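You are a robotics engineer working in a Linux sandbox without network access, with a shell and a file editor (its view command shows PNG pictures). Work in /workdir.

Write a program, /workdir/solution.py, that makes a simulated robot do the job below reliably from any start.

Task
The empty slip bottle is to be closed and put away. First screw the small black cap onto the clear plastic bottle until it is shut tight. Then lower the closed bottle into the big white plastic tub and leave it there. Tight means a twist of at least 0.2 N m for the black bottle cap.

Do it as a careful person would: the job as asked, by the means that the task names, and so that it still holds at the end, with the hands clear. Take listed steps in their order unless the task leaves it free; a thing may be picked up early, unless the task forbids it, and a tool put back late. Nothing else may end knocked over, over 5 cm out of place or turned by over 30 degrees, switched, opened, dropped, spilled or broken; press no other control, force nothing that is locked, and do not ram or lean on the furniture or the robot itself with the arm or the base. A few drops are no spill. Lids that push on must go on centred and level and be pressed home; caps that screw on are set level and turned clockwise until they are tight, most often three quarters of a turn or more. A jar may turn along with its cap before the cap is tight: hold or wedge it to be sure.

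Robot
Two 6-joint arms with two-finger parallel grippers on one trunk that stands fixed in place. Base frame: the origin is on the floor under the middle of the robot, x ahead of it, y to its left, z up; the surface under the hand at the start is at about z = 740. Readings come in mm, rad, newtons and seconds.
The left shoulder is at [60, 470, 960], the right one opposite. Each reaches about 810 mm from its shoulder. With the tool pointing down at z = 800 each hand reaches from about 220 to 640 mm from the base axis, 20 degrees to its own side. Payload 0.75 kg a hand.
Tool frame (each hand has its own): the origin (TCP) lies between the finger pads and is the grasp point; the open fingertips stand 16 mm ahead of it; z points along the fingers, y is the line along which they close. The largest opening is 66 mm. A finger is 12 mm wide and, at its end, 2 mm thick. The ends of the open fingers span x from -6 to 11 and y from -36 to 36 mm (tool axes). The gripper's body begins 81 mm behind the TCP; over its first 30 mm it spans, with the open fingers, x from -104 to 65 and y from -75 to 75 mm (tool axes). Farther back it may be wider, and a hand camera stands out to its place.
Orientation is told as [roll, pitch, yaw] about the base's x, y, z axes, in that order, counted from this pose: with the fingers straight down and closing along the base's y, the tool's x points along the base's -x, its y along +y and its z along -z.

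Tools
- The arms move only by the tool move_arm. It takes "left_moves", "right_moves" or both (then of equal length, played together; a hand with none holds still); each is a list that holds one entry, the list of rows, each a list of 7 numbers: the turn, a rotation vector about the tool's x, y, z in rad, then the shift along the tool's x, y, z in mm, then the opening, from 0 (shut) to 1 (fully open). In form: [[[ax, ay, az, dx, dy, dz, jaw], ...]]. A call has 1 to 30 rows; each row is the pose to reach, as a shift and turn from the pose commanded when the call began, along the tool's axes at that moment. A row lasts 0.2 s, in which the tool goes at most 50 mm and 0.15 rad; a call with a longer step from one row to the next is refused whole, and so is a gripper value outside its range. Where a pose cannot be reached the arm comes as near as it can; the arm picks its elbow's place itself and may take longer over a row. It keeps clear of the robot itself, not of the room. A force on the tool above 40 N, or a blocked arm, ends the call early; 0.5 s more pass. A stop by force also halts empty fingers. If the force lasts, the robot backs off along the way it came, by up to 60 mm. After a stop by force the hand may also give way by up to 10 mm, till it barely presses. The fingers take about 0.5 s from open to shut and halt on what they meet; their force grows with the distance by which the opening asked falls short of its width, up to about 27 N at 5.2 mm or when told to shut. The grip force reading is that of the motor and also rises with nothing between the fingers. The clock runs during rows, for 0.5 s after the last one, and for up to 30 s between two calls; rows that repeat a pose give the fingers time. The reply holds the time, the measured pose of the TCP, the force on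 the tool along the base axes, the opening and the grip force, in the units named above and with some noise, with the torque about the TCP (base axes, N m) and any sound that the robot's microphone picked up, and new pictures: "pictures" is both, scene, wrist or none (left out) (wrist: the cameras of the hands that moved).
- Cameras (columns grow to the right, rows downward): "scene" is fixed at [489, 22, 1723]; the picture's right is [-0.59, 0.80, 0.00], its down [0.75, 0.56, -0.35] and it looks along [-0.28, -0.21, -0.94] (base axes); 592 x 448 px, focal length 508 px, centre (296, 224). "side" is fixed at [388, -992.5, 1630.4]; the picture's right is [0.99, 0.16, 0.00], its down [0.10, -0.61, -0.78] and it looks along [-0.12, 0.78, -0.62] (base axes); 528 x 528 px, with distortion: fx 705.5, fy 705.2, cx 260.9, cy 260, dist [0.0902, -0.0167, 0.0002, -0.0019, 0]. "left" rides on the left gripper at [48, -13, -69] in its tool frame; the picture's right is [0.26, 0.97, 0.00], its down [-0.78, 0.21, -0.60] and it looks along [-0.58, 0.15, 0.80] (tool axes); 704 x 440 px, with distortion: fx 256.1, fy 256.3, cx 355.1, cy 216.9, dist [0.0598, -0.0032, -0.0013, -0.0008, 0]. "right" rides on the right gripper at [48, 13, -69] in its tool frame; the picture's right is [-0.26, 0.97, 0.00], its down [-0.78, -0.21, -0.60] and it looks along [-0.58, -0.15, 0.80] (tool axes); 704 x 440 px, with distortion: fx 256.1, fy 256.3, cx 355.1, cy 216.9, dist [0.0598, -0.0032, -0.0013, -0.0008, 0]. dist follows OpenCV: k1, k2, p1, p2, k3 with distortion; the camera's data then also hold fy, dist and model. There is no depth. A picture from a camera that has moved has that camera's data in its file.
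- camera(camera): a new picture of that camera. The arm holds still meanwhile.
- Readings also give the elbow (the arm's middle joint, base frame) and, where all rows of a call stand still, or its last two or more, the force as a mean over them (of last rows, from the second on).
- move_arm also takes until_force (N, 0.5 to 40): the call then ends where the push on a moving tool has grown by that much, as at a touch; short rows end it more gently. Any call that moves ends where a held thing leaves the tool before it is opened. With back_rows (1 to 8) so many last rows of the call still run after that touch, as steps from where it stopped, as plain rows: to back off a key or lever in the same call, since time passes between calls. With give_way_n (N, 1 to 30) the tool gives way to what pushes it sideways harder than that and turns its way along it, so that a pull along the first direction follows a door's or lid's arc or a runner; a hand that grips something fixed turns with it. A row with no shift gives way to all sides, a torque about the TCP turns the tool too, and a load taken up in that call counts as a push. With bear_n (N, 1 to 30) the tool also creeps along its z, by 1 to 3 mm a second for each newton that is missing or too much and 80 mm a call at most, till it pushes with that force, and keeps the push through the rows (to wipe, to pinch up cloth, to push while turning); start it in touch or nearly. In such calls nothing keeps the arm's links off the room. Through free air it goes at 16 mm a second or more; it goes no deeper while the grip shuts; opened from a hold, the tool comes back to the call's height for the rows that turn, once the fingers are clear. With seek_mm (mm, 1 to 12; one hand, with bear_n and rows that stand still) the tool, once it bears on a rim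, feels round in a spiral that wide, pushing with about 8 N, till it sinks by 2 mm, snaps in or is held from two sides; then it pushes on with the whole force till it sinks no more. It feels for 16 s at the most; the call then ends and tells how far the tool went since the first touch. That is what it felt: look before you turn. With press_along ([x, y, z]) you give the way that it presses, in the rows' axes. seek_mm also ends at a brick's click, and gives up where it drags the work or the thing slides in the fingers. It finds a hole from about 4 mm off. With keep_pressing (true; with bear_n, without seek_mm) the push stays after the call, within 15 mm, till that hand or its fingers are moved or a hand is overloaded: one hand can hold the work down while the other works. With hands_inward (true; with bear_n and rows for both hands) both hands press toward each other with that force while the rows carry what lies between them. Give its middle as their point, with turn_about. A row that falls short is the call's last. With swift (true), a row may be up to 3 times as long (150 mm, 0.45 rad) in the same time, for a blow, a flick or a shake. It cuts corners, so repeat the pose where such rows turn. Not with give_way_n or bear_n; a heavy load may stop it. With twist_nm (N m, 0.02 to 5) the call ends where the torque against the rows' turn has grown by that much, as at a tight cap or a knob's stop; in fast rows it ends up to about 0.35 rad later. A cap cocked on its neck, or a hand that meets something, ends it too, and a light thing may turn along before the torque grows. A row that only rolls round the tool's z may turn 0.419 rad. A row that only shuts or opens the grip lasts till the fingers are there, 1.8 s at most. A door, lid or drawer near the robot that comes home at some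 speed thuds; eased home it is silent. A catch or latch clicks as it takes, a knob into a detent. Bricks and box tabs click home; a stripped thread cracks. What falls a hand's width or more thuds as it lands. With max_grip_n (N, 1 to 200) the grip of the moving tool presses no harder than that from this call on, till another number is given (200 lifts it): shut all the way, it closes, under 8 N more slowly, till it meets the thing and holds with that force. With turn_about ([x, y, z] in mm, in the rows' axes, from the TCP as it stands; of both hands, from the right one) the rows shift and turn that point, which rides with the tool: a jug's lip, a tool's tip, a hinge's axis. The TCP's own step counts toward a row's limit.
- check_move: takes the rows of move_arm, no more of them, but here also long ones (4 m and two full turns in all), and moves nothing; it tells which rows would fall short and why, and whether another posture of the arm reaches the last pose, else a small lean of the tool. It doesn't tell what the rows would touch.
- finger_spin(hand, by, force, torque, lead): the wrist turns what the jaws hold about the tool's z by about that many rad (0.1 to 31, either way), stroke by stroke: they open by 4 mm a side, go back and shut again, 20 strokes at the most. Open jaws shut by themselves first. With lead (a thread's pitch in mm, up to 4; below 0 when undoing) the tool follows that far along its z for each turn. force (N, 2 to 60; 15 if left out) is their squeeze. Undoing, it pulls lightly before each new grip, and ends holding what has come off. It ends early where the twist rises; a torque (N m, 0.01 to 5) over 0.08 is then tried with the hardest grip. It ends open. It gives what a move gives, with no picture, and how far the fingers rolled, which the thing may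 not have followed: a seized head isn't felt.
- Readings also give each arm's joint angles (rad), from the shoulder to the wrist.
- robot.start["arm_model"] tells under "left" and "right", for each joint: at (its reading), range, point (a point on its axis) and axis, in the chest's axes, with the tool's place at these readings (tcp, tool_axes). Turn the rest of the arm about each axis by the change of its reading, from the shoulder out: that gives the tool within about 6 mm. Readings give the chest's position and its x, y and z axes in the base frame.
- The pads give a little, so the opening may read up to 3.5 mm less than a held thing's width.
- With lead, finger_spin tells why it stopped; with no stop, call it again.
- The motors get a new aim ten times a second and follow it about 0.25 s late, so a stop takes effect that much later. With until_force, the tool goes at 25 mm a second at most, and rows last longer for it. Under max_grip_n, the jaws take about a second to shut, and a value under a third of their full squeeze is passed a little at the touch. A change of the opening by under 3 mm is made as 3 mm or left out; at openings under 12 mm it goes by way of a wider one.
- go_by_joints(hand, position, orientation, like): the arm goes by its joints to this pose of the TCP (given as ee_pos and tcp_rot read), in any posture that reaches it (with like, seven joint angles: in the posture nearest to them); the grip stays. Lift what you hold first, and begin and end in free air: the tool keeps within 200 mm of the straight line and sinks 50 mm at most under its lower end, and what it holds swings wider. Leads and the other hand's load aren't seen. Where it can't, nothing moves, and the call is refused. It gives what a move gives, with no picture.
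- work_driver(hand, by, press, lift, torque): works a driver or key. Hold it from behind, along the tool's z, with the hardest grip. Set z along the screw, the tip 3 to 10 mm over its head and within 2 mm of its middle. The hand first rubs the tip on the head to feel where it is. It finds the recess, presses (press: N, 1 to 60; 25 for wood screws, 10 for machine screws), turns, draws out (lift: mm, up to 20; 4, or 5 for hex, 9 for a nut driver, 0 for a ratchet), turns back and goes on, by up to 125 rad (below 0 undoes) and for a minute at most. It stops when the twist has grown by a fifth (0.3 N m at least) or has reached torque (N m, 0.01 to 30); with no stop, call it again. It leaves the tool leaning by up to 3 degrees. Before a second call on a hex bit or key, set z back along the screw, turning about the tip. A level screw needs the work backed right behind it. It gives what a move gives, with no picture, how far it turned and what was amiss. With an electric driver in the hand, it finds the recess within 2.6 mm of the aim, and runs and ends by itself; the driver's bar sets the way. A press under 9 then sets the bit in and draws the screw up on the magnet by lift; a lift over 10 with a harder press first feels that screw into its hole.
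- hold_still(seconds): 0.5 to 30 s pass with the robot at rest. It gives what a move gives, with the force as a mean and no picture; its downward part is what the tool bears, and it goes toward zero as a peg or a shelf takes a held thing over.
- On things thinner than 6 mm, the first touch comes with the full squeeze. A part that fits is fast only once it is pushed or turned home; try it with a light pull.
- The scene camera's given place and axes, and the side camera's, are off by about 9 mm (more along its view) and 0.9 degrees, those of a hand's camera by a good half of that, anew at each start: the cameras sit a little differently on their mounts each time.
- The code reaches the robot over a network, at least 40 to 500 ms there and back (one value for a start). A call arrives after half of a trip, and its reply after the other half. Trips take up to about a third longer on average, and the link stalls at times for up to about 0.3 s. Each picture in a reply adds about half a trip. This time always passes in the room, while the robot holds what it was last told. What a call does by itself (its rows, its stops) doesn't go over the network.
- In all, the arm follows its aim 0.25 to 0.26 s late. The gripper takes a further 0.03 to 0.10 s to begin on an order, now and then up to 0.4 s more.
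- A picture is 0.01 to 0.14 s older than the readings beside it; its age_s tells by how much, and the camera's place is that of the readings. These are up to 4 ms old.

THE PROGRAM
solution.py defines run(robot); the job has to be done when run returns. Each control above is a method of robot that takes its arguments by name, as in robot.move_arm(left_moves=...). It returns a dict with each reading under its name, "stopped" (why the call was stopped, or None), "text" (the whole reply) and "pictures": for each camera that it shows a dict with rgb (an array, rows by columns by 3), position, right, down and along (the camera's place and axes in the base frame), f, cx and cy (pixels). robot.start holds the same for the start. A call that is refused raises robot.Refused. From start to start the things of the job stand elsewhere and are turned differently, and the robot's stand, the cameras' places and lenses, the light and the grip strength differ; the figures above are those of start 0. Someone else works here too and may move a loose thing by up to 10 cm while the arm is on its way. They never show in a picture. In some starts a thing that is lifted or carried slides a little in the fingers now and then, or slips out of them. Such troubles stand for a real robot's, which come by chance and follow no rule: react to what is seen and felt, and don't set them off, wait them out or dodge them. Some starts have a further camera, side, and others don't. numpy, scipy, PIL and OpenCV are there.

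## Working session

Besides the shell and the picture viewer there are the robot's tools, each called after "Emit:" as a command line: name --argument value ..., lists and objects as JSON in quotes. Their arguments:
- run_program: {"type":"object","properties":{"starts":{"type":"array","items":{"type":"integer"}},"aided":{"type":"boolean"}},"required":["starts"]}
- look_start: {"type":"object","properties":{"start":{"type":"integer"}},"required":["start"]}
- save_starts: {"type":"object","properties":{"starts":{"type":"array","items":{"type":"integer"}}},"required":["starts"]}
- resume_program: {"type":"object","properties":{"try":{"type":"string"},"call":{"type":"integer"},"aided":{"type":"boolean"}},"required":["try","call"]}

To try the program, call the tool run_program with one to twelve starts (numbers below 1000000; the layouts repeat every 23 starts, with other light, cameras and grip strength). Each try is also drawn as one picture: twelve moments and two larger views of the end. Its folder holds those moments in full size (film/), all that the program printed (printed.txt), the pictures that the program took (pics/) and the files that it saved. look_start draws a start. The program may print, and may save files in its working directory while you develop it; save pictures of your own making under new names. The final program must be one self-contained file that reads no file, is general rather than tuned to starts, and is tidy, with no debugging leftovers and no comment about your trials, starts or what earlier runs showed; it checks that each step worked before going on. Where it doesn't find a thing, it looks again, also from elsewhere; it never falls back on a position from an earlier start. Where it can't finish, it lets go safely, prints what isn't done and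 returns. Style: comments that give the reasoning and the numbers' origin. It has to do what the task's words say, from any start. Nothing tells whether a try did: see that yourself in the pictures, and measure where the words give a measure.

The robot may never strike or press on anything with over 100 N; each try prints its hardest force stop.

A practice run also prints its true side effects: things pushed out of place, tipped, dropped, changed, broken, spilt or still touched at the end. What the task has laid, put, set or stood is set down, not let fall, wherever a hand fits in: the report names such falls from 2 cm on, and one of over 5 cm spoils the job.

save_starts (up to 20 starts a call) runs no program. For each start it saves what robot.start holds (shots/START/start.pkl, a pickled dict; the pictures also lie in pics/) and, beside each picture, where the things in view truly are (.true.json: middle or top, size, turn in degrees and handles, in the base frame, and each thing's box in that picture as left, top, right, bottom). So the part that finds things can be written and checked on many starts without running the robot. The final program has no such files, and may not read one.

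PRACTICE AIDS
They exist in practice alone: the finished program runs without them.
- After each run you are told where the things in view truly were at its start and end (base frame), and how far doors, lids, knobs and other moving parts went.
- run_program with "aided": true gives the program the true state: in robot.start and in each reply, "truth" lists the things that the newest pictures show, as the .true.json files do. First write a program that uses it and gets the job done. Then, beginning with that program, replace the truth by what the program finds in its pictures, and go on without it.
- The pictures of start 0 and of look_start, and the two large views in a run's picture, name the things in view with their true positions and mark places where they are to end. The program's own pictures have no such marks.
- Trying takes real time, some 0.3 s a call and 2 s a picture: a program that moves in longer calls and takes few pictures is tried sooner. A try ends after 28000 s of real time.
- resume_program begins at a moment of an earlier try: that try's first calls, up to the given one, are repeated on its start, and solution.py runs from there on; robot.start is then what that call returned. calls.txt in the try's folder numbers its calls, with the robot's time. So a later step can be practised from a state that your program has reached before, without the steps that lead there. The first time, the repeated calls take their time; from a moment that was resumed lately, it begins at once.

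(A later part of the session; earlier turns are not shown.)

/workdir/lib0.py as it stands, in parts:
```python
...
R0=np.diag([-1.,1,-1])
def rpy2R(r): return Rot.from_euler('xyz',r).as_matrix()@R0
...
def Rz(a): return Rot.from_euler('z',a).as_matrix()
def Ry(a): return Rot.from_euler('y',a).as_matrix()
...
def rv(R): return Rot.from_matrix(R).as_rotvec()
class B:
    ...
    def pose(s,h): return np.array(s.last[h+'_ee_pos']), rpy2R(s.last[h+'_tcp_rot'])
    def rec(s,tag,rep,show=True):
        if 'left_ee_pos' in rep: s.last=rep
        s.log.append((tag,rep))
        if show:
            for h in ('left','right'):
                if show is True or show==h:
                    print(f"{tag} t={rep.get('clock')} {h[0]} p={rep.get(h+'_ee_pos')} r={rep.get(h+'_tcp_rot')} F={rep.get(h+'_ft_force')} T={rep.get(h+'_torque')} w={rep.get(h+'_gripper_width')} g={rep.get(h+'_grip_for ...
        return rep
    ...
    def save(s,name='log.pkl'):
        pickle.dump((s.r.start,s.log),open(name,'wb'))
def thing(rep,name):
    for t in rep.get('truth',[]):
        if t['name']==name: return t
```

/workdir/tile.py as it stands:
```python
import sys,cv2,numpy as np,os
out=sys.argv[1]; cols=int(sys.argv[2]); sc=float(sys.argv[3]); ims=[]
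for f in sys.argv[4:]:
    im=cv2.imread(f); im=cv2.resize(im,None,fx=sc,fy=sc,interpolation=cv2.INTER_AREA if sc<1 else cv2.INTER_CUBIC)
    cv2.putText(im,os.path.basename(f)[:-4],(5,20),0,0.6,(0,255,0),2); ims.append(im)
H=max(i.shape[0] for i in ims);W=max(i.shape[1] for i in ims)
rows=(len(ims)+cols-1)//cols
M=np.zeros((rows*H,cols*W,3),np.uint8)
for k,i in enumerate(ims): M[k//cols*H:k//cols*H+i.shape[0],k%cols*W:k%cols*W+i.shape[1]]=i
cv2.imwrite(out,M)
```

View /workdir/v/t.png

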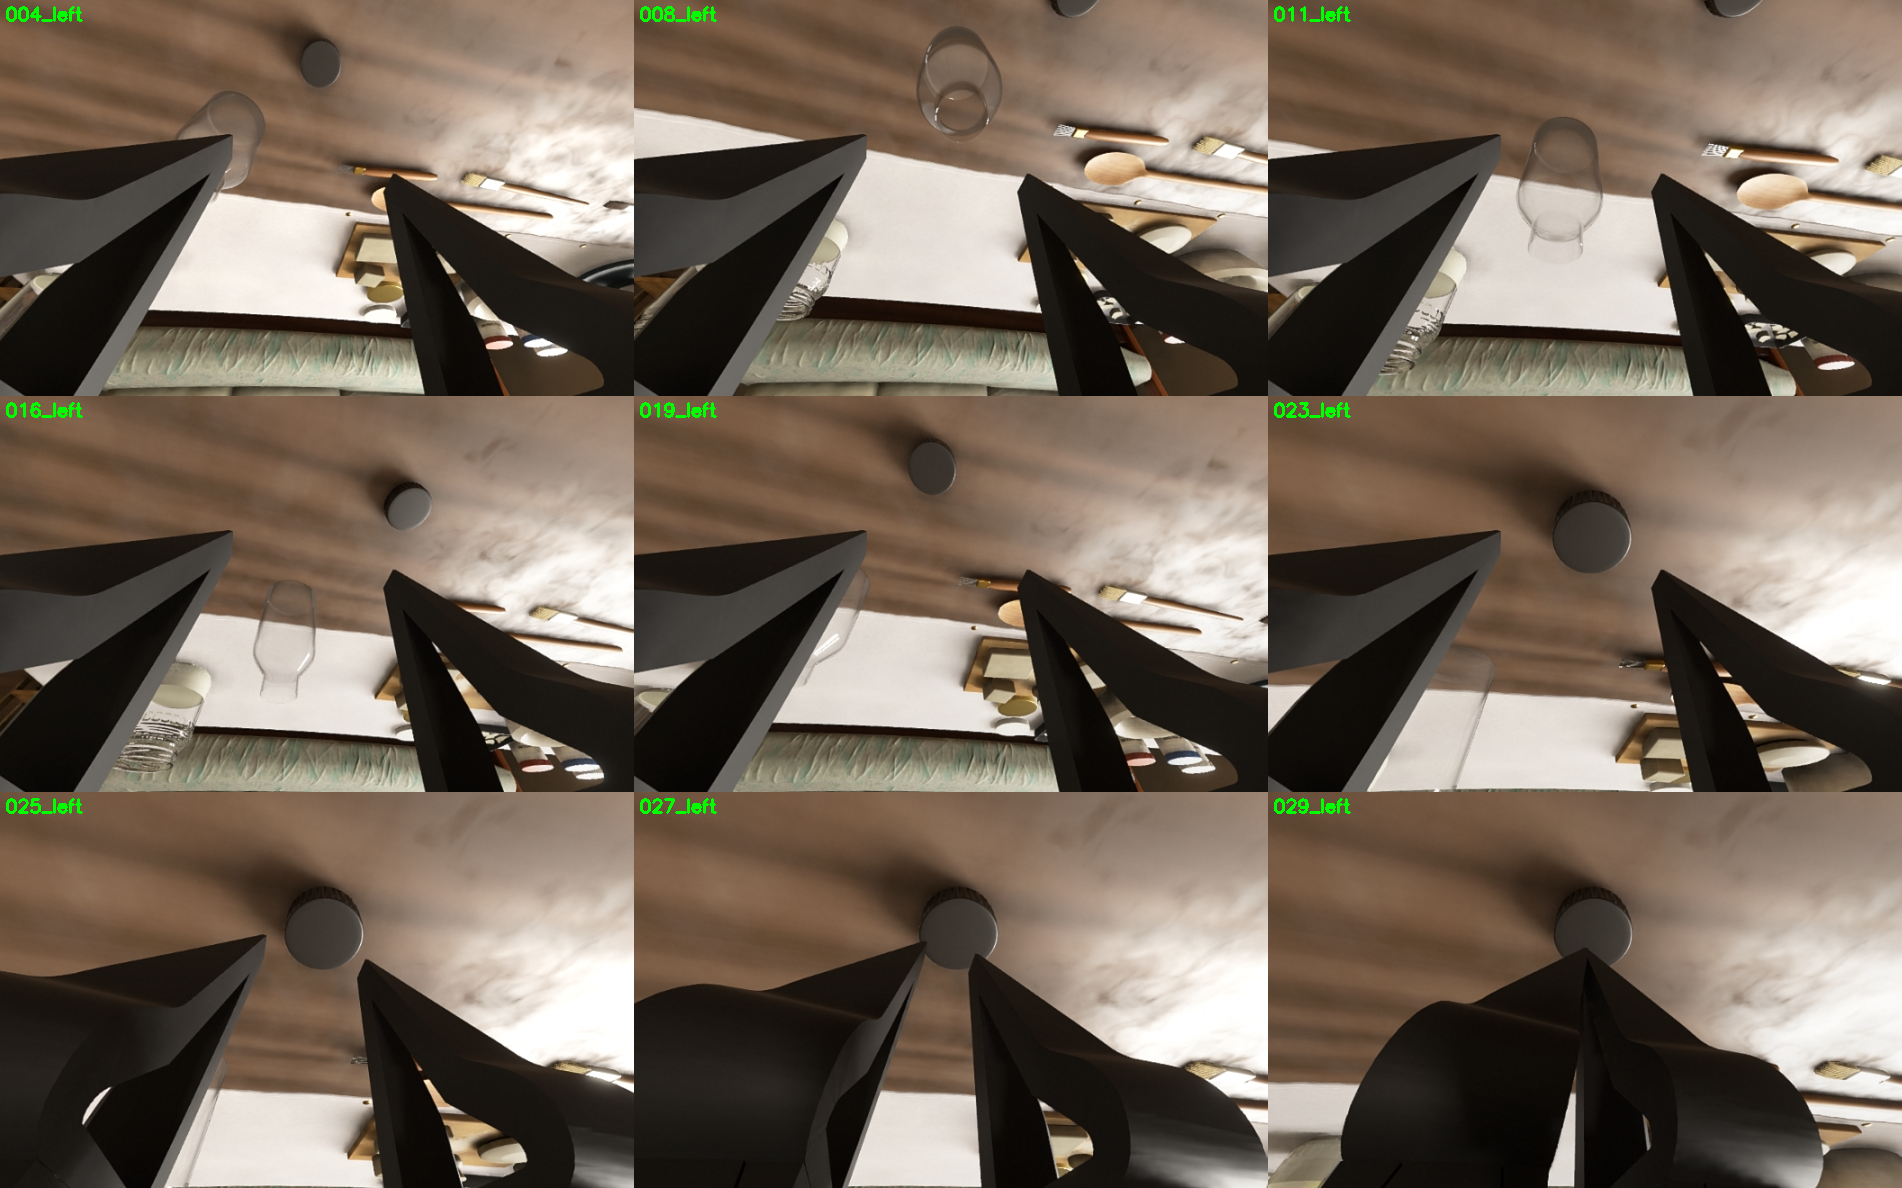

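```bash
cd /workdir; cat > geo.py <<'E'
import numpy as np, cv2
from scipy.spatial.transform import Rotation as Rot
def camR(c): 
    R=np.array([c['right'],c['down'],c['along']],float).T
    u,_,vt=np.linalg.svd(R); return u@vt
def projc(Pc,c):
    x=Pc[...,0]/Pc[...,2]; y=Pc[...,1]/Pc[...,2]
    k1,k2,p1,p2,k3=c.get('dist',[0]*5)
    r2=x*x+y*y; g=1+r2*(k1+r2*(k2+r2*k3))
    xd=x*g+2*p1*x*y+p2*(r2+2*x*x); yd=y*g+p1*(r2+2*y*y)+2*p2*x*y
    return np.stack([c['f']*xd+c['cx'],c.get('fy',c['f'])*yd+c['cy']],-1)
def proj(P,c): return projc((np.asarray(P)-np.array(c['position']))@camR(c),c)
E
python3 - <<'E'
import pickle,cv2,numpy as np
from geo import *
st,log=pickle.load(open('runs/003_start0/log.pkl','rb'))
cams=[r for t,r in log if t.startswith('cam left')]
ims=[]
for r,(x0,y0) in zip([cams[1],cams[2],cams[3]],[(280,10),(250,115),(240,185)]):
    c=r['pictures']['left']; im=c['rgb'][:,:,::-1]
    S=4
    cr=cv2.resize(im[y0:y0+185,x0:x0+155],None,fx=S,fy=S,interpolation=cv2.INTER_CUBIC)
    b=[t for t in r['truth'] if t['name']=='slip bottle'][0]; print(b, c['position'])
    a=np.linspace(0,6.283,16,endpoint=False)
    for rr,z in((33,739),(17,869)):
        uv=proj(np.c_[b['centre'][0]+rr*np.cos(a),b['centre'][1]+rr*np.sin(a),0*a+z],c)
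        for u,v in uv: cv2.circle(cr,(int((u-x0+.5)*S),int((v-y0+.5)*S)),2,(0,255,0),-1)
    ims.append(cr)
cv2.imwrite('v/t.png',np.hstack(ims))
E
```

```text
{'name': 'slip bottle', 'centre': [438.0, 55.0, 804.0], 'size': [66.0, 66.0, 130.0], 'yaw': 14.0, 'tilt': 0, 'foot_top_z': [739.0, 869.0]} [ 387.3   39.9 1017.8]
{'name': 'slip bottle', 'centre': [506.0, 47.0, 804.0], 'size': [66.0, 66.0, 130.0], 'yaw': 13.0, 'tilt': 0, 'foot_top_z': [739.0, 869.0]} [391.1  42.8 963.5]
{'name': 'slip bottle', 'centre': [506.0, 47.0, 804.0], 'size': [66.0, 66.0, 130.0], 'yaw': 13.0, 'tilt': 0, 'foot_top_z': [739.0, 869.0]} [298.8  43.6 974.4]
```

View /workdir/v/t.png

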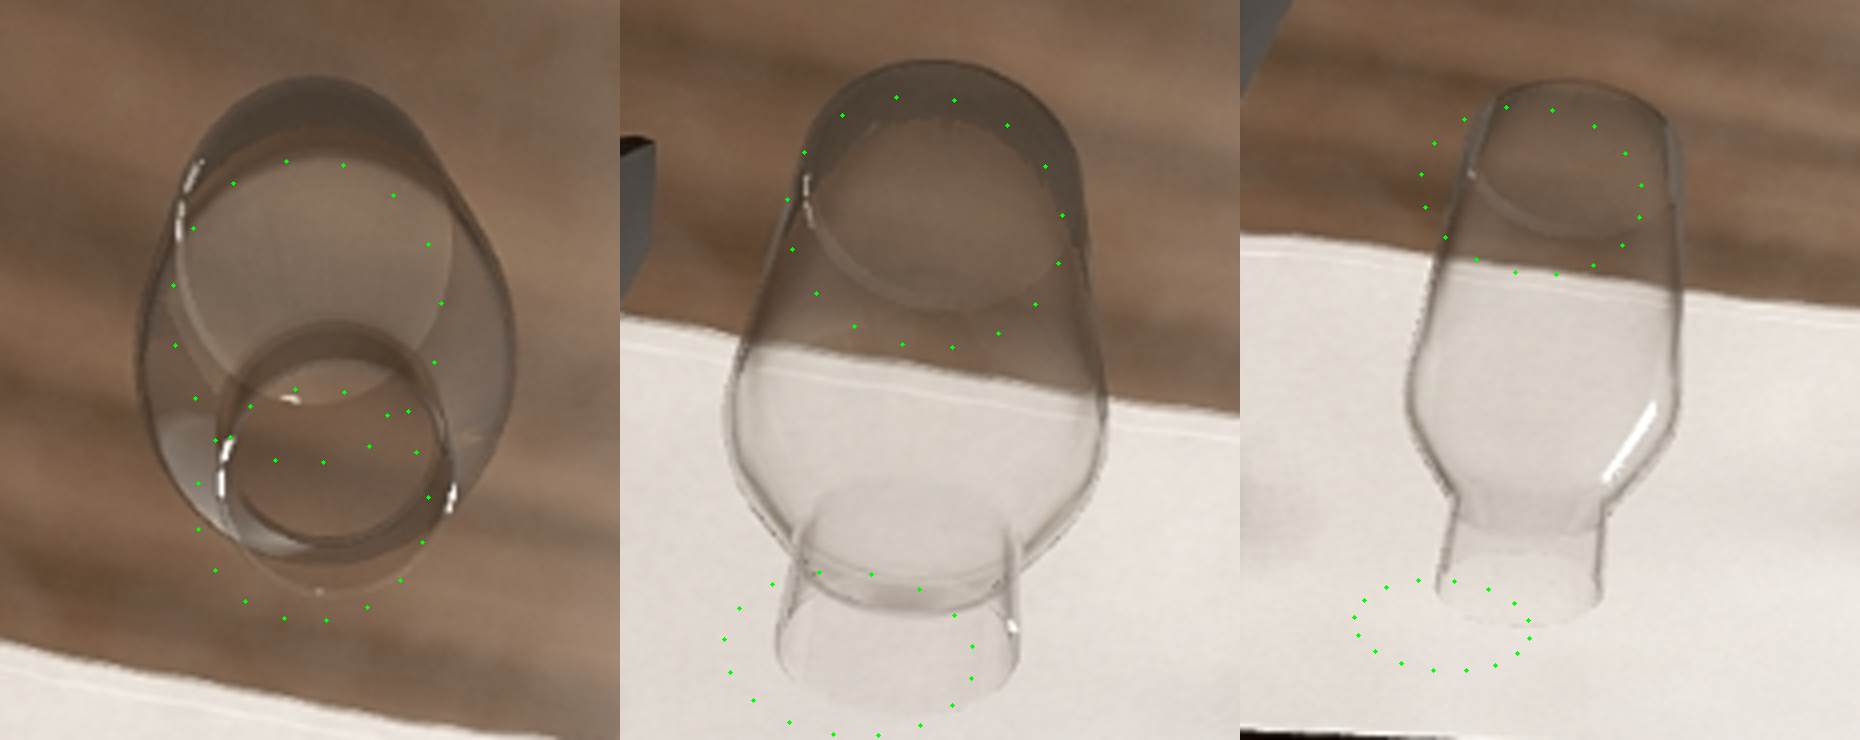

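```bash
cd /workdir; cat >> lib0.py <<'E'

class C(B):
    """tracks the commanded pose"""
    def __init__(s,robot):
        B.__init__(s,robot); s.cmd={h:s.pose(h) for h in('left','right')}
    def to(s,h,p,R=None,jaw=None,step=40,astep=0.12,hold=0,tag='to',pictures='none',**kw):
        p0,Ra=s.cmd[h]
        if R is None: R=Ra
        d=Ra.T@(np.array(p,float)-p0); a=rv(Ra.T@R)
        n=int(max(1,np.ceil(np.linalg.norm(d)/step),np.ceil(np.linalg.norm(a)/astep)))
        if jaw is not None: s.jaw[h]=jaw
        rows=[[*map(float,a*min(k,n)/n),*map(float,d*min(k,n)/n),float(s.jaw[h])] for k in range(1,n+1+hold)]
        rep=s.r.move_arm(**{h+'_moves':[rows]},pictures=pictures,**kw)
        s.rec(tag,rep,False); s.cmd[h]=(np.array(p,float),R)
        if rep['stopped']: s.cmd[h]=s.pose(h)
        s.show(h,tag,rep); return rep
    def show(s,h,tag,rep):
        pm,Rm=s.pose(h); p,R=s.cmd[h]
        print(f"{tag} t={rep['clock']} {h[0]} p={pm} err={np.round(pm-p,1)} aerr={np.round(np.degrees(rv(Rm@R.T)),1)} F={rep[h+'_ft_force']} T={rep[h+'_torque']} w={rep[h+'_gripper_width']} g={rep[h+'_grip_force']} {rep['stopped'] or ''}")
    def by(s,h,d,**kw): return s.to(h,s.cmd[h][0]+np.array(d),**kw)
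    def cam(s,c,tag=''):
        rep=s.r.camera(camera=c); rep=dict(s.last,**rep); s.log.append(('cam '+c+' '+tag,rep)); return rep
E
cat > solution.py <<'E'
import sys; sys.path.insert(0,'/workdir')
from lib0 import *
def run(robot):
    b=C(robot)
    bot=np.array(thing(robot.start,'slip bottle')['centre']); cap=np.array(thing(robot.start,'black bottle cap')['centre'])
    b.to('right',[300,-350,1100],R0)
    b.to('left',[bot[0],bot[1],950],R0)
    for i in range(4): b.by('left',[0,0,0],tag='wait')
    b.cam('left')
    b.to('left',[bot[0],bot[1],905],R0)
    for i in range(4): b.by('left',[0,0,0],tag='wait')
    r=b.cam('left'); bot=np.array(thing(r,'slip bottle')['centre'])
    b.to('left',[bot[0],bot[1],905],R0,hold=5); b.cam('left')
    for d in ([1,0,0],[0,1,0],[0,0,1]):
        for sg in (1,-1):
            for i in range(4):
                b.by('left',np.array(d)*2*sg,tag=f'step {d} {sg}'); 
                if i%2: b.cam('left')
    for a in (0.5,1.0,0,-0.5,-1,0):
        b.to('left',[bot[0],bot[1],905],Rz(a),hold=3,tag='roll') if 0 else b.to('left',[bot[0],bot[1],905],Rz(a)@R0,hold=3,tag='roll'); b.cam('left')
    # side views
    b.to('left',[bot[0],bot[1]+130,930],Rz(-np.pi/2)@R0,hold=3); b.cam('left')
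    b.to('left',[bot[0],bot[1]+70,880],Rz(-np.pi/2)@Ry(-0.5)@R0,hold=3); b.cam('left')
    b.to('left',[bot[0],bot[1]+60,850],Rz(-np.pi/2)@Ry(-0.7)@R0,hold=3); b.cam('left')
    b.to('left',[bot[0],bot[1]+90,830],Rz(-np.pi/2)@Ry(-0.7)@R0,hold=3); b.cam('left')
    b.save()
E
```

```text
(no output)
```

Emit:
run_program --starts '[4]' --aided true

```text
start 4: the program ran to its end; ended at 74 s after 71 calls; force stops 0; side effects: none; picture: runs/004_start4/film.png
truly, at the start (base frame, mm): slip bottle middle [384.0, 29.0, 804.0], turned -80.0 degrees; reclaim tub middle [405.0, -182.0, 805.0], turned 145.0 degrees; black bottle cap middle [360.0, 140.0, 747.0], turned -90.0 degrees; wire scoring tool middle [473.0, 259.0, 746.0], turned -86.0 degrees; wooden spoon middle [512.0, 400.0, 747.0], turned -89.0 degrees
truly, at the end (base frame, mm): slip bottle middle [384.0, 29.0, 804.0], turned -80.0 degrees; reclaim tub middle [405.0, -182.0, 805.0], turned 145.0 degrees; black bottle cap middle [360.0, 140.0, 747.0], turned -90.0 degrees; slip jar middle [729.0, -117.0, 806.0], turned -92.0 degrees
 w=65.9 g=0.2 
step [0, 0, 1] 1 t=35.1 l p=[384.6  31.4 902.2] err=[ 0.6  2.4 -4.8] aerr=[0.6 0.2 0.1] F=[-9.5, 14.7, -4.8] T=[-0.38, -0.23, -0.05] w=65.9 g=0.1 
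step [0, 0, 1] 1 t=36.2 l p=[384.9  30.8 904.9] err=[ 0.9  1.8 -4.1] aerr=[0.5 0.2 0.1] F=[-10.5, 14.5, -4.8] T=[-0.4, -0.24, -0.03] w=65.9 g=0.0 
step [0, 0, 1] 1 t=37.5 l p=[385.   30.4 907.2] err=[ 1.   1.4 -3.8] aerr=[0.4 0.1 0.1] F=[-11.0, 17.1, -5.4] T=[-0.4, -0.26, -0.04] w=65.9 g=0.0 
step [0, 0, 1] 1 t=38.4 l p=[384.6  30.6 908.3] err=[ 0.6  1.6 -4.7] aerr=[0.6 0.2 0.1] F=[-10.5, 15.4, -6.4] T=[-0.34, -0.21, -0.04] w=65.9 g=0.0 
step [0, 0, 1] -1 t=39.9 l p=[384.6  30.4 908.6] err=[ 0.6  1.4 -2.4] aerr=[0.6 0.2 0.1] F=[4.0, -3.9, 2.6] T=[0.3, 0.28, -0.05] w=65.9 g=0.0 
step [0, 0, 1] -1 t=40.8 l p=[385.1  30.  908.2] err=[ 1.1  1.  -0.8] aerr=[0.4 0.1 0.1] F=[9.1, -12.2, 4.2] T=[0.34, 0.3, 0.0] w=65.9 g=0.0 
step [0, 0, 1] -1 t=42.2 l p=[385.3  29.6 907.4] err=[1.3 0.6 0.4] aerr=[0.3 0.  0.1] F=[3.6, -4.5, 3.5] T=[0.35, 0.31, -0.04] w=65.9 g=0.1 
step [0, 0, 1] -1 t=43.1 l p=[385.1  29.6 905. ] err=[1.1 0.6 0. ] aerr=[0.3 0.  0.1] F=[9.1, -10.2, 4.2] T=[0.39, 0.3, -0.04] w=65.9 g=0.1 
roll t=46.0 l p=[385.1  29.7 903.7] err=[ 1.1  0.7 -1.3] aerr=[ 0.3 -0.  -0.2] F=[9.4, -9.6, 4.4] T=[0.26, 0.36, 0.01] w=65.9 g=0.1 
roll t=48.7 l p=[384.4  29.3 903.6] err=[ 0.4  0.3 -1.4] aerr=[ 0.2  0.1 -0.1] F=[-5.6, 7.3, -1.4] T=[-0.18, 0.04, -0.01] w=65.9 g=0.0 
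roll t=52.3 l p=[384.5  29.1 903.6] err=[ 0.5  0.1 -1.4] aerr=[0.2 0.1 0.1] F=[-1.7, 0.7, 1.2] T=[0.14, 0.15, -0.03] w=65.9 g=0.1 
roll t=55.1 l p=[384.6  29.  903.7] err=[ 0.6  0.  -1.3] aerr=[0.2 0.  0.3] F=[-2.8, 5.2, -1.3] T=[-0.07, 0.02, 0.04] w=65.9 g=0.0 
roll t=58.0 l p=[384.5  29.1 903.1] err=[ 0.5  0.1 -1.9] aerr=[0.1 0.1 0.3] F=[7.9, -12.2, 3.8] T=[0.28, 0.32, 0.02] w=65.9 g=0.0 
roll t=61.5 l p=[384.9  29.5 902.7] err=[ 0.9  0.5 -2.3] aerr=[ 0.3 -0.1 -0.3] F=[5.8, -6.3, 2.6] T=[0.06, 0.14, -0.04] w=65.9 g=0.0 
to t=66.2 l p=[382.2 158.7 919. ] err=[ -1.8  -0.3 -11. ] aerr=[ 0.9  0.9 -0. ] F=[14.2, -15.7, -0.2] T=[0.4, 0.24, -0.04] w=65.9 g=0.1 
to t=68.9 l p=[384.   97.7 885.5] err=[ 0.  -1.3  5.5] aerr=[-0.6 -0.3 -0.3] F=[-3.4, 2.5, 2.0] T=[-0.13, -0.1, 0.12] w=65.9 g=0.0 
to t=71.1 l p=[383.6  85.  859.2] err=[-0.4 -4.   9.2] aerr=[-0.5 -0.7 -0.5] F=[2.9, -1.1, 5.5] T=[0.04, 0.31, -0.36] w=65.9 g=0.1 
to t=73.1 l p=[384.6 115.6 838.5] err=[ 0.6 -3.4  8.5] aerr=[-0.7 -0.7 -0.3] F=[2.0, -1.5, 6.3] T=[0.02, 0.1, -0.22] w=65.9 g=0.0
```

```bash
cd /workdir; head -30 runs/004_start4/printed.txt | cut -c1-150; cd runs/004_start4/pics; ls *_left.png | tail -7 | tr '\n' ' '; python3 /workdir/tile.py /workdir/v/t.png 3 0.8 $(ls *_left.png | sed -n '3p') $(ls *_left.png | tail -5)
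```

```text
to t=1.7 r p=[ 302.  -346.8 1100.3] err=[2.  3.2 0.3] aerr=[-0.1  0.7  0. ] F=[10.7, 6.4, 8.9] T=[-0.26, 0.29, -0.05] w=65.9 g=0.0 
to t=3.2 l p=[382.3  33.3 953.9] err=[-1.7  4.3  3.9] aerr=[0.1 0.  0.1] F=[-14.8, 20.8, -5.0] T=[0.13, 0.31, -0.03] w=65.9 g=0.0 
wait t=4.2 l p=[383.1  32.  953.6] err=[-0.9  3.   3.6] aerr=[ 0.  -0.1  0.1] F=[-14.1, 21.7, -5.9] T=[0.06, 0.21, -0.02] w=65.9 g=0.1 
wait t=5.2 l p=[383.2  31.8 953.6] err=[-0.8  2.8  3.6] aerr=[ 0.  -0.1  0.1] F=[-14.0, 19.4, -4.0] T=[0.04, 0.21, -0.03] w=65.9 g=0.1 
wait t=6.2 l p=[383.2  31.6 953.7] err=[-0.8  2.6  3.7] aerr=[ 0.  -0.1  0.1] F=[-12.2, 18.0, -3.6] T=[0.05, 0.19, -0.02] w=65.9 g=0.0 
wait t=7.2 l p=[383.2  31.6 953.6] err=[-0.8  2.6  3.6] aerr=[ 0.  -0.1  0. ] F=[-11.9, 16.9, -2.5] T=[0.05, 0.17, 0.01] w=65.9 g=0.0 
to t=8.7 l p=[385.4  28.3 914.2] err=[ 1.4 -0.7  9.2] aerr=[-0.5 -0.5 -0. ] F=[2.7, -3.6, 6.4] T=[0.28, 0.33, -0.07] w=65.9 g=0.0 
wait t=9.7 l p=[385.2  28.3 913.3] err=[ 1.2 -0.7  8.3] aerr=[-0.5 -0.5 -0. ] F=[2.2, -3.5, 5.5] T=[0.35, 0.33, 0.0] w=65.9 g=0.0 
wait t=10.7 l p=[385.   28.3 912.3] err=[ 1.  -0.7  7.3] aerr=[-0.4 -0.4 -0. ] F=[3.5, -3.8, 6.8] T=[0.35, 0.31, 0.03] w=65.9 g=0.1 
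wait t=11.7 l p=[385.   28.4 911.9] err=[ 1.  -0.6  6.9] aerr=[-0.4 -0.4 -0. ] F=[3.3, -3.1, 5.5] T=[0.31, 0.33, 0.0] w=65.9 g=0.0 
wait t=12.6 l p=[385.1  28.8 911.5] err=[ 1.1 -0.2  6.5] aerr=[-0.4 -0.4 -0. ] F=[1.9, -1.3, 5.6] T=[0.29, 0.28, 0.02] w=65.9 g=0.1 
to t=15.0 l p=[385.   28.9 910.9] err=[ 1.  -0.1  5.9] aerr=[-0.3 -0.4 -0. ] F=[-1.0, -0.5, 4.1] T=[0.26, 0.28, -0.01] w=65.9 g=0.2 
step [1, 0, 0] 1 t=16.4 l p=[384.8  28.9 909.1] err=[-1.2 -0.1  4.1] aerr=[-0.1 -0.3 -0. ] F=[-13.1, 17.2, -0.5] T=[-0.02, 0.05, 0.04] w=65.9 g=0.2 
step [1, 0, 0] 1 t=17.4 l p=[385.9  28.5 908.9] err=[-2.1 -0.5  3.9] aerr=[-0.2 -0.3 -0. ] F=[-18.1, 21.1, -5.0] T=[-0.44, -0.22, 0.03] w=65.9 g=0.0 
step [1, 0, 0] 1 t=18.8 l p=[387.2  27.8 908.8] err=[-2.8 -1.2  3.8] aerr=[-0.2 -0.3 -0. ] F=[-17.1, 22.6, -3.4] T=[-0.41, -0.23, 0.03] w=65.9 g=0.0 
step [1, 0, 0] 1 t=19.7 l p=[389.9  28.1 909.6] err=[-2.1 -0.9  4.6] aerr=[-0.2 -0.3 -0. ] F=[-17.4, 22.5, -3.3] T=[-0.4, -0.22, 0.01] w=65.9 g=0.0 
step [1, 0, 0] -1 t=21.2 l p=[389.8  28.4 908.3] err=[-0.2 -0.6  3.3] aerr=[-0.1 -0.2  0.1] F=[6.0, -7.2, 5.2] T=[0.32, 0.35, -0.03] w=65.9 g=0.1 
step [1, 0, 0] -1 t=22.1 l p=[388.8  30.2 904.4] err=[ 0.8  1.2 -0.6] aerr=[0.3 0.  0.1] F=[9.8, -12.0, 4.5] T=[0.35, 0.32, -0.03] w=65.9 g=0.0 
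step [1, 0, 0] -1 t=23.5 l p=[387.6  29.4 903.8] err=[ 1.6  0.4 -1.2] aerr=[0.3 0.1 0.1] F=[9.5, -10.9, 3.7] T=[0.35, 0.32, -0.03] w=65.9 g=0.0 
step [1, 0, 0] -1 t=24.5 l p=[384.3  30.  898.8] err=[ 0.3  1.  -6.2] aerr=[0.7 0.3 0.1] F=[12.6, -15.9, 3.0] T=[0.28, 0.27, -0.02] w=65.9 g=0.1 
step [0, 1, 0] 1 t=25.8 l p=[383.2  30.6 896.6] err=[-0.8 -0.4 -8.4] aerr=[0.9 0.5 0.1] F=[13.2, -18.0, 2.0] T=[0.33, 0.31, -0.01] w=65.9 g=0.1 
step [0, 1, 0] 1 t=26.8 l p=[382.3  32.5 892.5] err=[ -1.7  -0.5 -12.5] aerr=[ 1.3  0.8 -0. ] F=[15.3, -21.6, 1.5] T=[0.32, 0.32, 0.02] w=65.9 g=0.0 
step [0, 1, 0] 1 t=28.1 l p=[381.8  34.8 888.9] err=[ -2.2  -0.2 -16.1] aerr=[ 1.6  1.  -0. ] F=[18.5, -24.7, 0.4] T=[0.3, 0.35, 0.03] w=65.9 g=0.0 
step [0, 1, 0] 1 t=29.1 l p=[381.6  36.7 887.7] err=[ -2.4  -0.3 -17.3] aerr=[ 1.7  1.1 -0. ] F=[17.8, -25.9, 0.3] T=[0.36, 0.29, 0.06] w=65.9 g=0.0 
step [0, 1, 0] -1 t=30.6 l p=[381.7  37.2 888. ] err=[ -2.3   2.2 -17. ] aerr=[1.7 1.  0.1] F=[1.3, -3.4, -6.7] T=[-0.09, 0.0, -0.01] w=65.9 g=0.1 
step [0, 1, 0] -1 t=31.6 l p=[382.6  35.7 890.8] err=[ -1.4   2.7 -14.2] aerr=[1.4 0.8 0.1] F=[-4.5, 5.9, -8.2] T=[-0.38, -0.23, -0.05] w=65.9 g=0.1 
step [0, 1, 0] -1 t=32.9 l p=[384.3  33.6 896.4] err=[ 0.3  2.6 -8.6] aerr=[0.9 0.5 0.1] F=[-7.9, 11.7, -6.2] T=[-0.4, -0.23, -0.02] w=65.9 g=0.0 
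step [0, 1, 0] -1 t=33.8 l p=[384.3  31.8 899.1] err=[ 0.3  2.8 -5.9] aerr=[0.6 0.3 0.1] F=[-9.7, 14.7, -5.8] T=[-0.39, -0.22, -0.03] w=65.9 g=0.2 
step [0, 0, 1] 1 t=35.1 l p=[384.6  31.4 902.2] err=[ 0.6  2.4 -4.8] aerr=[0.6 0.2 0.1] F=[-9.5, 14.7, -4.8] T=[-0.38, -0.23, -0.05] w=65.9 g=0.1 
step [0, 0, 1] 1 t=36.2 l p=[384.9  30.8 904.9] err=[ 0.9  1.8 -4.1] aerr=[0.5 0.2 0.1] F=[-10.5, 14.5, -4.8] T=[-0.4, -0.24, -0.03] w=65.9 g=0.0 
068_left.png 071_left.png 073_left.png 076_left.png 078_left.png 080_left.png 083_left.png 
```

View /workdir/v/t.png

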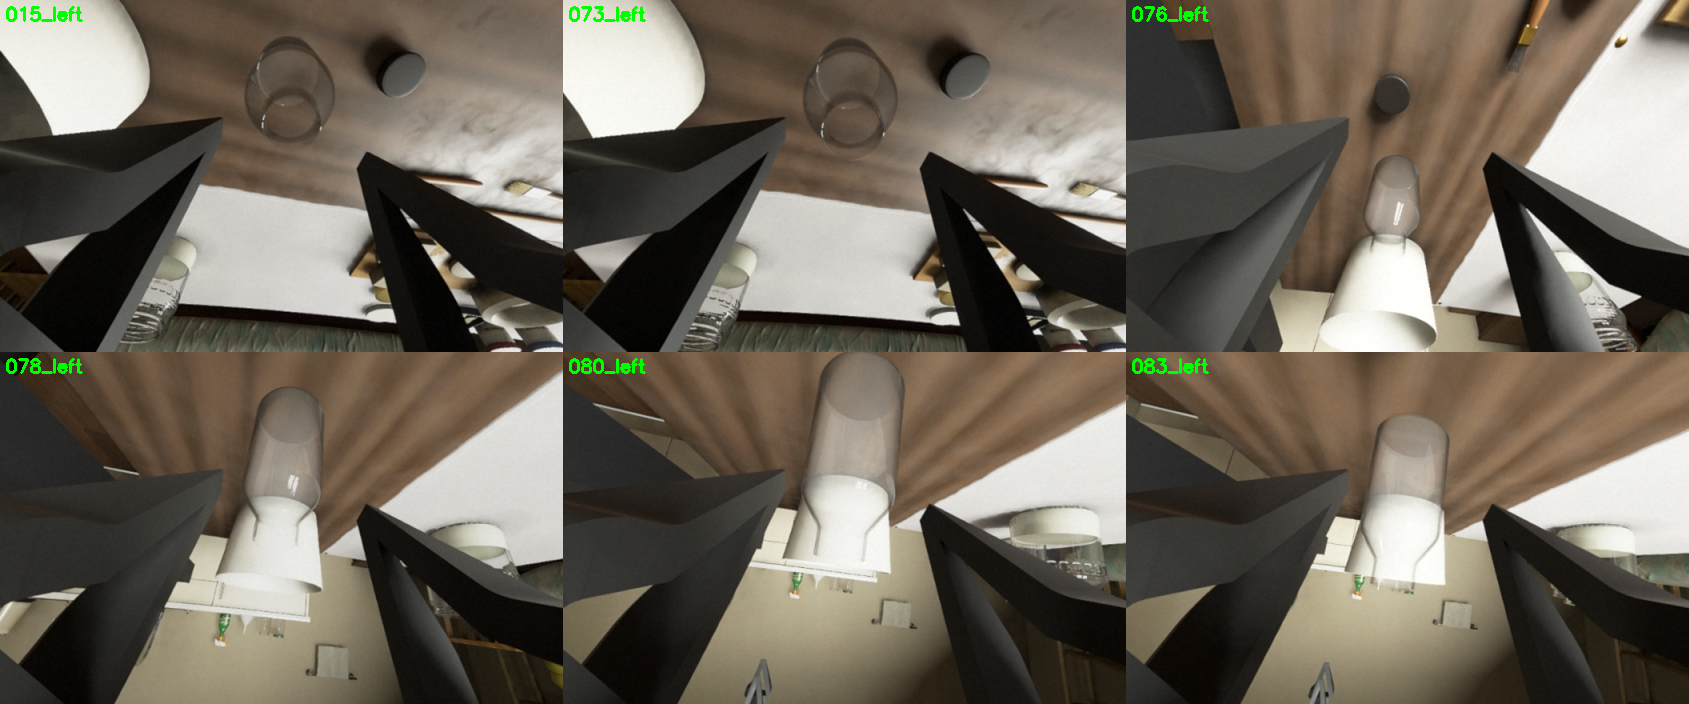

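```bash
cd /workdir; cat > kin.py <<'E'
import numpy as np
from scipy.spatial.transform import Rotation as Rot
J6=[0,1,3,4,5,6]
def expm(w):
    t=np.linalg.norm(w)
    if t<1e-12: return np.eye(3)
    k=w/t; K=np.array([[0,-k[2],k[1]],[k[2],0,-k[0]],[-k[1],k[0],0]])
    return np.eye(3)+np.sin(t)*K+(1-np.cos(t))*K@K
def rv(R): return Rot.from_matrix(R).as_rotvec()
class Kin:
    def __init__(s,start,h):
        m=start['arm_model'][h]; c=np.array(start['chest position']); A=np.array(start['chest axes']).T
        s.q0=np.array(m['at'])[J6]; s.rng=np.array(m['range'])[J6]
        s.pt=np.array(m['point'])[J6]@A.T+c; s.ax=np.array(m['axis'])[J6]@A.T; s.ax/=np.linalg.norm(s.ax,axis=1)[:,None]
        s.tcp=A@np.array(m['tcp'])+c; u,_,vt=np.linalg.svd(A@np.array(m['tool_axes']).T); s.R=u@vt
    def fk(s,q,jac=False):
        R=np.eye(3); t=np.zeros(3); P=[];W=[]
        for i in range(6):
            P.append(R@s.pt[i]+t); W.append(R@s.ax[i])
            E=expm(s.ax[i]*(q[i]-s.q0[i])); t=t+R@(s.pt[i]-E@s.pt[i]); R=R@E
        p=R@s.tcp+t; Rt=R@s.R
        if not jac: return p,Rt
        P=np.array(P);W=np.array(W)
        return p,Rt,np.vstack([np.cross(W,p-P).T,W.T])
    def ik(s,p,R,q):
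        q=np.array(q,float)
        for i in range(50):
            pp,RR,J=s.fk(q,True); e=np.r_[p-pp,200*rv(R@RR.T)]; J=J*np.array([1,1,1,200,200,200])[:,None]
            dq=np.linalg.solve(J.T@J+1*np.eye(6),J.T@e); q+=dq*min(1,0.3/max(1e-9,abs(dq).max()))
            if abs(dq).max()<1e-6: break
        return q
E
python3 - <<'E'
import pickle,re,numpy as np
from kin import *; from lib0 import rpy2R
np.set_printoptions(linewidth=200,suppress=True,precision=1)
st,log=pickle.load(open('runs/004_start4/log.pkl','rb'))
K=Kin(st,'left')
L=[l for l in open('runs/004_start4/printed.txt') if ' l p=' in l]
M=[(t,r) for t,r in log if not t.startswith('cam')][1:]
qp=K.q0
for l,(t,r) in zip(L,M):
    err=np.array(re.search(r' err=\[(.*?)\]',l).group(1).split(),float); ae=np.radians(np.array(re.search(r'aerr=\[(.*?)\]',l).group(1).split(),float))
    q=np.array(r['left_joint angles'])[J6]; p=np.array(r['left_ee_pos']); R=rpy2R(r['left_tcp_rot'])
    pf,Rf=K.fk(q); qm=K.ik(p,R,q); qc=K.ik(p-err,expm(-ae)@R,q)
    pp,RR,J=K.fk(q,True); J=J.copy(); J[:3]/=1000; tau=J.T@np.r_[r['left_ft_force'],r['left_torque']]
    print(t[:18].ljust(18),'fkerr',(pf-p),'dq',(qm-qp)*1e3,'cmd-meas',(qc-qm)*1e3,'tau',np.round(tau,1)); qp=qm
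E
```

```text
to                 fkerr [ 0.   0.1 -0. ] dq [  29.3  421.  -357.6   -0.1  -73.1   31.6] cmd-meas [  1.8  23.2 -29.2   1.    4.6   0.1] tau [-0.2  3.2  6.7  0.1  5.4 -0. ]
wait               fkerr [-0.   0.4 -0.9] dq [ 0.4  5.4 -8.7 -0.4  0.6  0.4] cmd-meas [  1.4  17.5 -19.8   1.4   3.3  -0.3] tau [-0.8  3.6  6.9 -0.2  5.3 -0. ]
wait               fkerr [ 0.1  0.3 -0.3] dq [ 0.1  1.2 -2.3 -0.   1.   0.1] cmd-meas [  1.3  16.2 -17.5   1.4   2.3  -0.4] tau [-0.1  2.5  5.9  0.1  4.9 -0. ]
wait               fkerr [ 0.4  0.7 -0.4] dq [ 0.2  0.9 -2.  -0.   1.1  0.2] cmd-meas [  1.1  15.3 -15.5   1.4   1.2  -0.6] tau [-0.5  2.3  5.4 -0.   4.5 -0. ]
wait               fkerr [0.6 0.4 0.3] dq [-0.  -0.   0.4  0.  -0.4 -2. ] cmd-meas [  1.1  15.3 -15.8   1.4   1.6   1.2] tau [-0.3  1.6  4.8  0.   4.3  0. ]
to                 fkerr [-0.1 -0.1 -0.4] dq [   0.4   14.7  104.8   -0.3 -130.9    0.6] cmd-meas [  0.6   9.6  13.2   1.9 -10.6   0.4] tau [ 0.  -3.3 -2.5  0.1 -0.5 -0.1]
wait               fkerr [ 0.1 -0.  -0.1] dq [ 0.3 -0.2  3.4 -0.  -3.2  0.3] cmd-meas [ 0.3  9.8  9.8  1.9 -7.4  0.1] tau [ 0.2 -2.7 -2.1  0.1 -0.4 -0. ]
wait               fkerr [0.1 0.2 0.3] dq [ 0.1  2.6 -1.5  0.4  1.6  0.1] cmd-meas [ 0.2  7.5 10.7  1.5 -8.4  0. ] tau [-0.3 -3.5 -2.7 -0.1 -0.6  0. ]
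wait               fkerr [-0.   0.3  0.4] dq [-0.1 -0.2  1.7  0.  -1.5 -0.1] cmd-meas [ 0.3  7.7  8.9  1.5 -6.9  0.1] tau [-0.4 -2.8 -2.2 -0.1 -0.5 -0. ]
wait               fkerr [ 0.  -0.4 -0.3] dq [-0.6 -1.1  3.4  0.  -2.3 -0.6] cmd-meas [ 0.9  8.8  5.6  1.5 -4.6  0.7] tau [-0.4 -2.8 -1.8 -0.1 -0.   0. ]
to                 fkerr [-0.1 -0.1 -0.3] dq [ 0.5  1.2 -0.2 -1.2  0.6  0.6] cmd-meas [ 0.4  7.9  5.3  2.5 -4.9  0.2] tau [ 0.6 -1.9 -0.8  0.3  0.4 -0. ]
step [1, 0, 0] 1   fkerr [-0.   0.  -0.1] dq [ 0.4  3.8 -1.  -0.2  0.8  0.4] cmd-meas [-3.   9.6 -3.9  3.2 -1.2 -3.4] tau [0.2 1.4 5.1 0.1 4.3 0. ]
step [1, 0, 0] 1   fkerr [ 0.3  0.3 -0.6] dq [-1.4  4.1 -6.9  0.6  1.9 -1.5] cmd-meas [-4.4 12.  -9.1  2.1  2.9 -4.6] tau [1.1 3.7 7.4 0.5 5.1 0. ]
step [1, 0, 0] 1   fkerr [0.3 0.1 0.3] dq [ -1.1   6.7 -12.    0.    5.3  -1.2] cmd-meas [-6.2 11.3 -8.2  2.1  2.8 -6.4] tau [0.1 2.8 7.  0.1 5.2 0. ]
step [1, 0, 0] 1   fkerr [ 0.   0.3 -0.2] dq [ -4.3   6.6 -14.8   0.    8.2  -4.3] cmd-meas [-4.8 10.9 -4.7  2.1 -0.2 -5. ] tau [0.3 2.8 6.9 0.2 5.2 0. ]
step [1, 0, 0] -1  fkerr [ 0.2 -0.  -0.3] dq [-0.5  1.1  2.4  1.  -1.4  1.4] cmd-meas [-1.6  3.2  5.1  1.8 -4.8 -3.5] tau [-0.2 -2.9 -3.2 -0.  -1.4 -0. ]
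step [1, 0, 0] -1  fkerr [-0.1 -0.1 -0.5] dq [ 0.1 -1.  14.9 -1.8 -6.5  0.3] cmd-meas [ 1.3 -2.1  1.8  3.1 -3.9 -0.7] tau [-0.3 -2.9 -4.4 -0.1 -2.6 -0. ]
step [1, 0, 0] -1  fkerr [-0.1  0.4 -0.5] dq [ 2.   1.1 -0.1  1.6  0.1  1.9] cmd-meas [ 2.2 -9.  12.5  1.7 -8.8  0.2] tau [-0.6 -2.4 -4.  -0.2 -2.4 -0. ]
step [1, 0, 0] -1  fkerr [-0.2 -0.2 -0.3] dq [  4.8  -2.   20.5  -1.7 -11.1   5. ] cmd-meas [  0.4 -13.1   3.2   3.   -3.   -1.7] tau [-0.4 -2.5 -5.3 -0.1 -3.7 -0. ]
step [0, 1, 0] 1   fkerr [ 0.1  0.3 -1. ] dq [ 0.4  0.5  6.6  1.5 -2.3  0.2] cmd-meas [ -2.4 -21.4  11.    2.3  -7.4  -4.5] tau [ 0.  -2.1 -5.5  0.1 -4.  -0. ]
step [0, 1, 0] 1   fkerr [-0.  -0.2  0.6] dq [-0.5  1.8 10.7 -0.8 -3.  -2.4] cmd-meas [ -3.9 -30.2  13.2   2.2  -9.5  -4.2] tau [ 0.2 -2.1 -6.4  0.2 -4.8  0. ]
step [0, 1, 0] 1   fkerr [ 0.1 -0.1  0.1] dq [-1.6 -2.1 16.2 -0.6 -8.3 -1.5] cmd-meas [ -4.4 -36.   11.5   2.6  -8.3  -4.8] tau [-0.1 -2.  -7.2  0.1 -5.7  0. ]
step [0, 1, 0] 1   fkerr [-0.4 -0.2  0.2] dq [-1.9 -4.2 11.8  0.4 -4.9 -2. ] cmd-meas [ -4.7 -38.9  12.6   2.3  -8.9  -5. ] tau [ 0.5 -2.  -7.4  0.2 -5.8  0.1]
step [0, 1, 0] -1  fkerr [0.2 0.1 0.1] dq [-0.1 -2.9  4.3 -1.6 -2.6  2.1] cmd-meas [ -2.3 -28.7  -5.    3.6  -0.5  -4.6] tau [ 0.5  3.3  1.   0.2 -0.8 -0. ]
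step [0, 1, 0] -1  fkerr [ 0.4  0.2 -0.1] dq [-0.1 -0.1 -9.3  1.2  2.9 -0.2] cmd-meas [ -0.3 -21.4  -8.8   3.3   2.3  -2.5] tau [ 0.1  4.5  3.8  0.1  1.  -0. ]
step [0, 1, 0] -1  fkerr [ 0.1  0.4 -0.7] dq [ -0.5   0.  -19.1   0.7   9.6  -0.5] cmd-meas [  2.4 -13.1  -5.    2.4   0.3   0.4] tau [-0.3  3.8  4.8 -0.1  2.3 -0. ]
step [0, 1, 0] -1  fkerr [ 0.5 -0.1 -0.1] dq [ 2.  -0.9 -7.5 -0.2  2.   2.1] cmd-meas [  2.8  -4.5 -11.6   2.    4.6   0.8] tau [-0.5  3.8  5.4 -0.1  3.1 -0. ]
step [0, 0, 1] 1   fkerr [0.3 0.1 0.3] dq [ 0.6 -0.5 -9.4 -1.6  8.8  0.8] cmd-meas [ 2.2 -5.1 -6.7  3.4  1.3  0.1] tau [-0.6  3.2  5.1 -0.2  3.  -0. ]
step [0, 0, 1] 1   fkerr [-0.  -0.1  0.2] dq [-0.2  0.2 -9.4  1.2  7.6 -0.4] cmd-meas [ 2.4 -6.5 -1.8  2.4 -0.8  0.4] tau [-0.1  3.1  5.1  0.   3.1 -0. ]
step [0, 0, 1] 1   fkerr [ 0.2 -0.1  0.9] dq [ 0.1 -1.5 -5.   0.4  4.3  0.1] cmd-meas [ 2.  -5.8 -2.2  2.7  1.3 -0. ] tau [-0.7  3.5  5.8 -0.2  3.6 -0. ]
step [0, 0, 1] 1   fkerr [ 0.2  0.2 -0.7] dq [ 0.7  0.5 -4.5 -1.   7.1 -0.2] cmd-meas [ 1.4 -8.  -1.2  3.4 -1.4 -0.7] tau [-0.3  4.1  5.8 -0.1  3.3 -0. ]
step [0, 0, 1] -1  fkerr [ 0.4  0.  -0.4] dq [ 0.2  0.7 -2.2  0.   1.6  0.2] cmd-meas [ 1.2 -7.7  6.1  3.4 -8.9 -0.9] tau [-0.4 -1.3 -1.6 -0.1 -0.7 -0.1]
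step [0, 0, 1] -1  fkerr [ 0.3 -0.1  0.5] dq [-0.7  0.3  0.8  1.  -4.1  0.3] cmd-meas [ 1.7 -6.2  8.7  2.7 -9.2 -0.3] tau [-0.  -2.6 -4.3  0.  -2.6 -0. ]
step [0, 0, 1] -1  fkerr [0.1 0.3 0.7] dq [ 0.3 -0.2  3.  -0.4 -5.6  0.4] cmd-meas [  1.4  -5.4  11.2   3.1 -10.   -0.6] tau [-0.1 -1.7 -1.9 -0.  -0.7 -0. ]
step [0, 0, 1] -1  fkerr [ 0.3  0.3 -0.4] dq [ 0.3  0.6  6.9 -0.  -7.5  0.3] cmd-meas [ 1.1 -5.   9.1  3.1 -8.4 -0.9] tau [-0.6 -2.6 -3.9 -0.2 -2.2 -0. ]
roll               fkerr [ 0.4  0.5 -0.9] dq [  0.1   0.6   3.3  -0.6  -3.8 494.2] cmd-meas [ 1.2 -5.2  5.3  3.1 -4.2  4.4] tau [-1.  -2.7 -4.  -0.2 -2.2  0. ]
roll               fkerr [ 0.6  0.6 -0.8] dq [  0.4  -1.7   3.4   2.8  -3.1 502.1] cmd-meas [ 0.7 -4.5  3.5  0.7 -2.9  2.3] tau [ 0.1  1.2  2.4  0.2  1.7 -0. ]
roll               fkerr [-0.1 -0.3 -0.2] dq [  -0.1    1.6   -3.     0.5    2.2 -996.2] cmd-meas [ 0.6 -5.6  5.5  0.7 -3.8 -1.2] tau [ 0.6 -0.4  0.2  0.2  0.5 -0. ]
roll               fkerr [-0.2 -0.2 -0.3] dq [   0.3   -0.1   -0.1   -1.1   -0.5 -496.6] cmd-meas [ 0.1 -5.2  5.2  2.1 -2.8 -5.3] tau [-0.5  1.   1.7 -0.1  1.1  0. ]
roll               fkerr [-0.3 -0.1 -0.3] dq [  -0.2    0.     2.     0.4   -1.6 -500.2] cmd-meas [ 1.  -4.5  1.8 -0.4  0.2 -4.2] tau [ 0.5 -2.5 -4.1  0.3 -2.5  0. ]
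roll               fkerr [-0.2 -0.1  0.1] dq [  0.1  -0.    1.3  -2.9  -1.2 990.5] cmd-meas [ 0.2 -5.   1.4  4.5  0.4  4.9] tau [-0.5 -1.8 -2.6 -0.1 -1.6 -0. ]
to                 fkerr [0.2 0.4 0.2] dq [ -168.   -373.    587.7     2.2  -195.4 -1733.9] cmd-meas [ -3.4 -22.3  -3.4   0.4   3.6  -3.6] tau [ 0.7 -0.3 -5.7  0.1 -3.8 -0. ]
to                 fkerr [-0.1  0.  -0.1] dq [ -64.2   -1.8  219.8  567.6 -505.9 -436.2] cmd-meas [ 0.3  9.5  1.7 -7.1 -4.2  8.4] tau [ 0.3 -0.8  0.6  0.1  0.5  0.1]
to                 fkerr [ 0.6  0.3 -0.2] dq [ -35.8   59.1   99.9  448.9 -119.3 -453.2] cmd-meas [ -6.8  15.5   7.5  10.3  -5.  -10.6] tau [-0.4 -2.7 -2.5  0.4 -0.  -0.1]
to                 fkerr [-0.3 -0.1 -0.3] dq [ -62.9    4.    88.9  102.5   -6.2 -174.6] cmd-meas [-4.1 15.6  3.7 -0.3 -3.8 -1.3] tau [-0.  -3.2 -2.6  0.5  0.1 -0.1]
```

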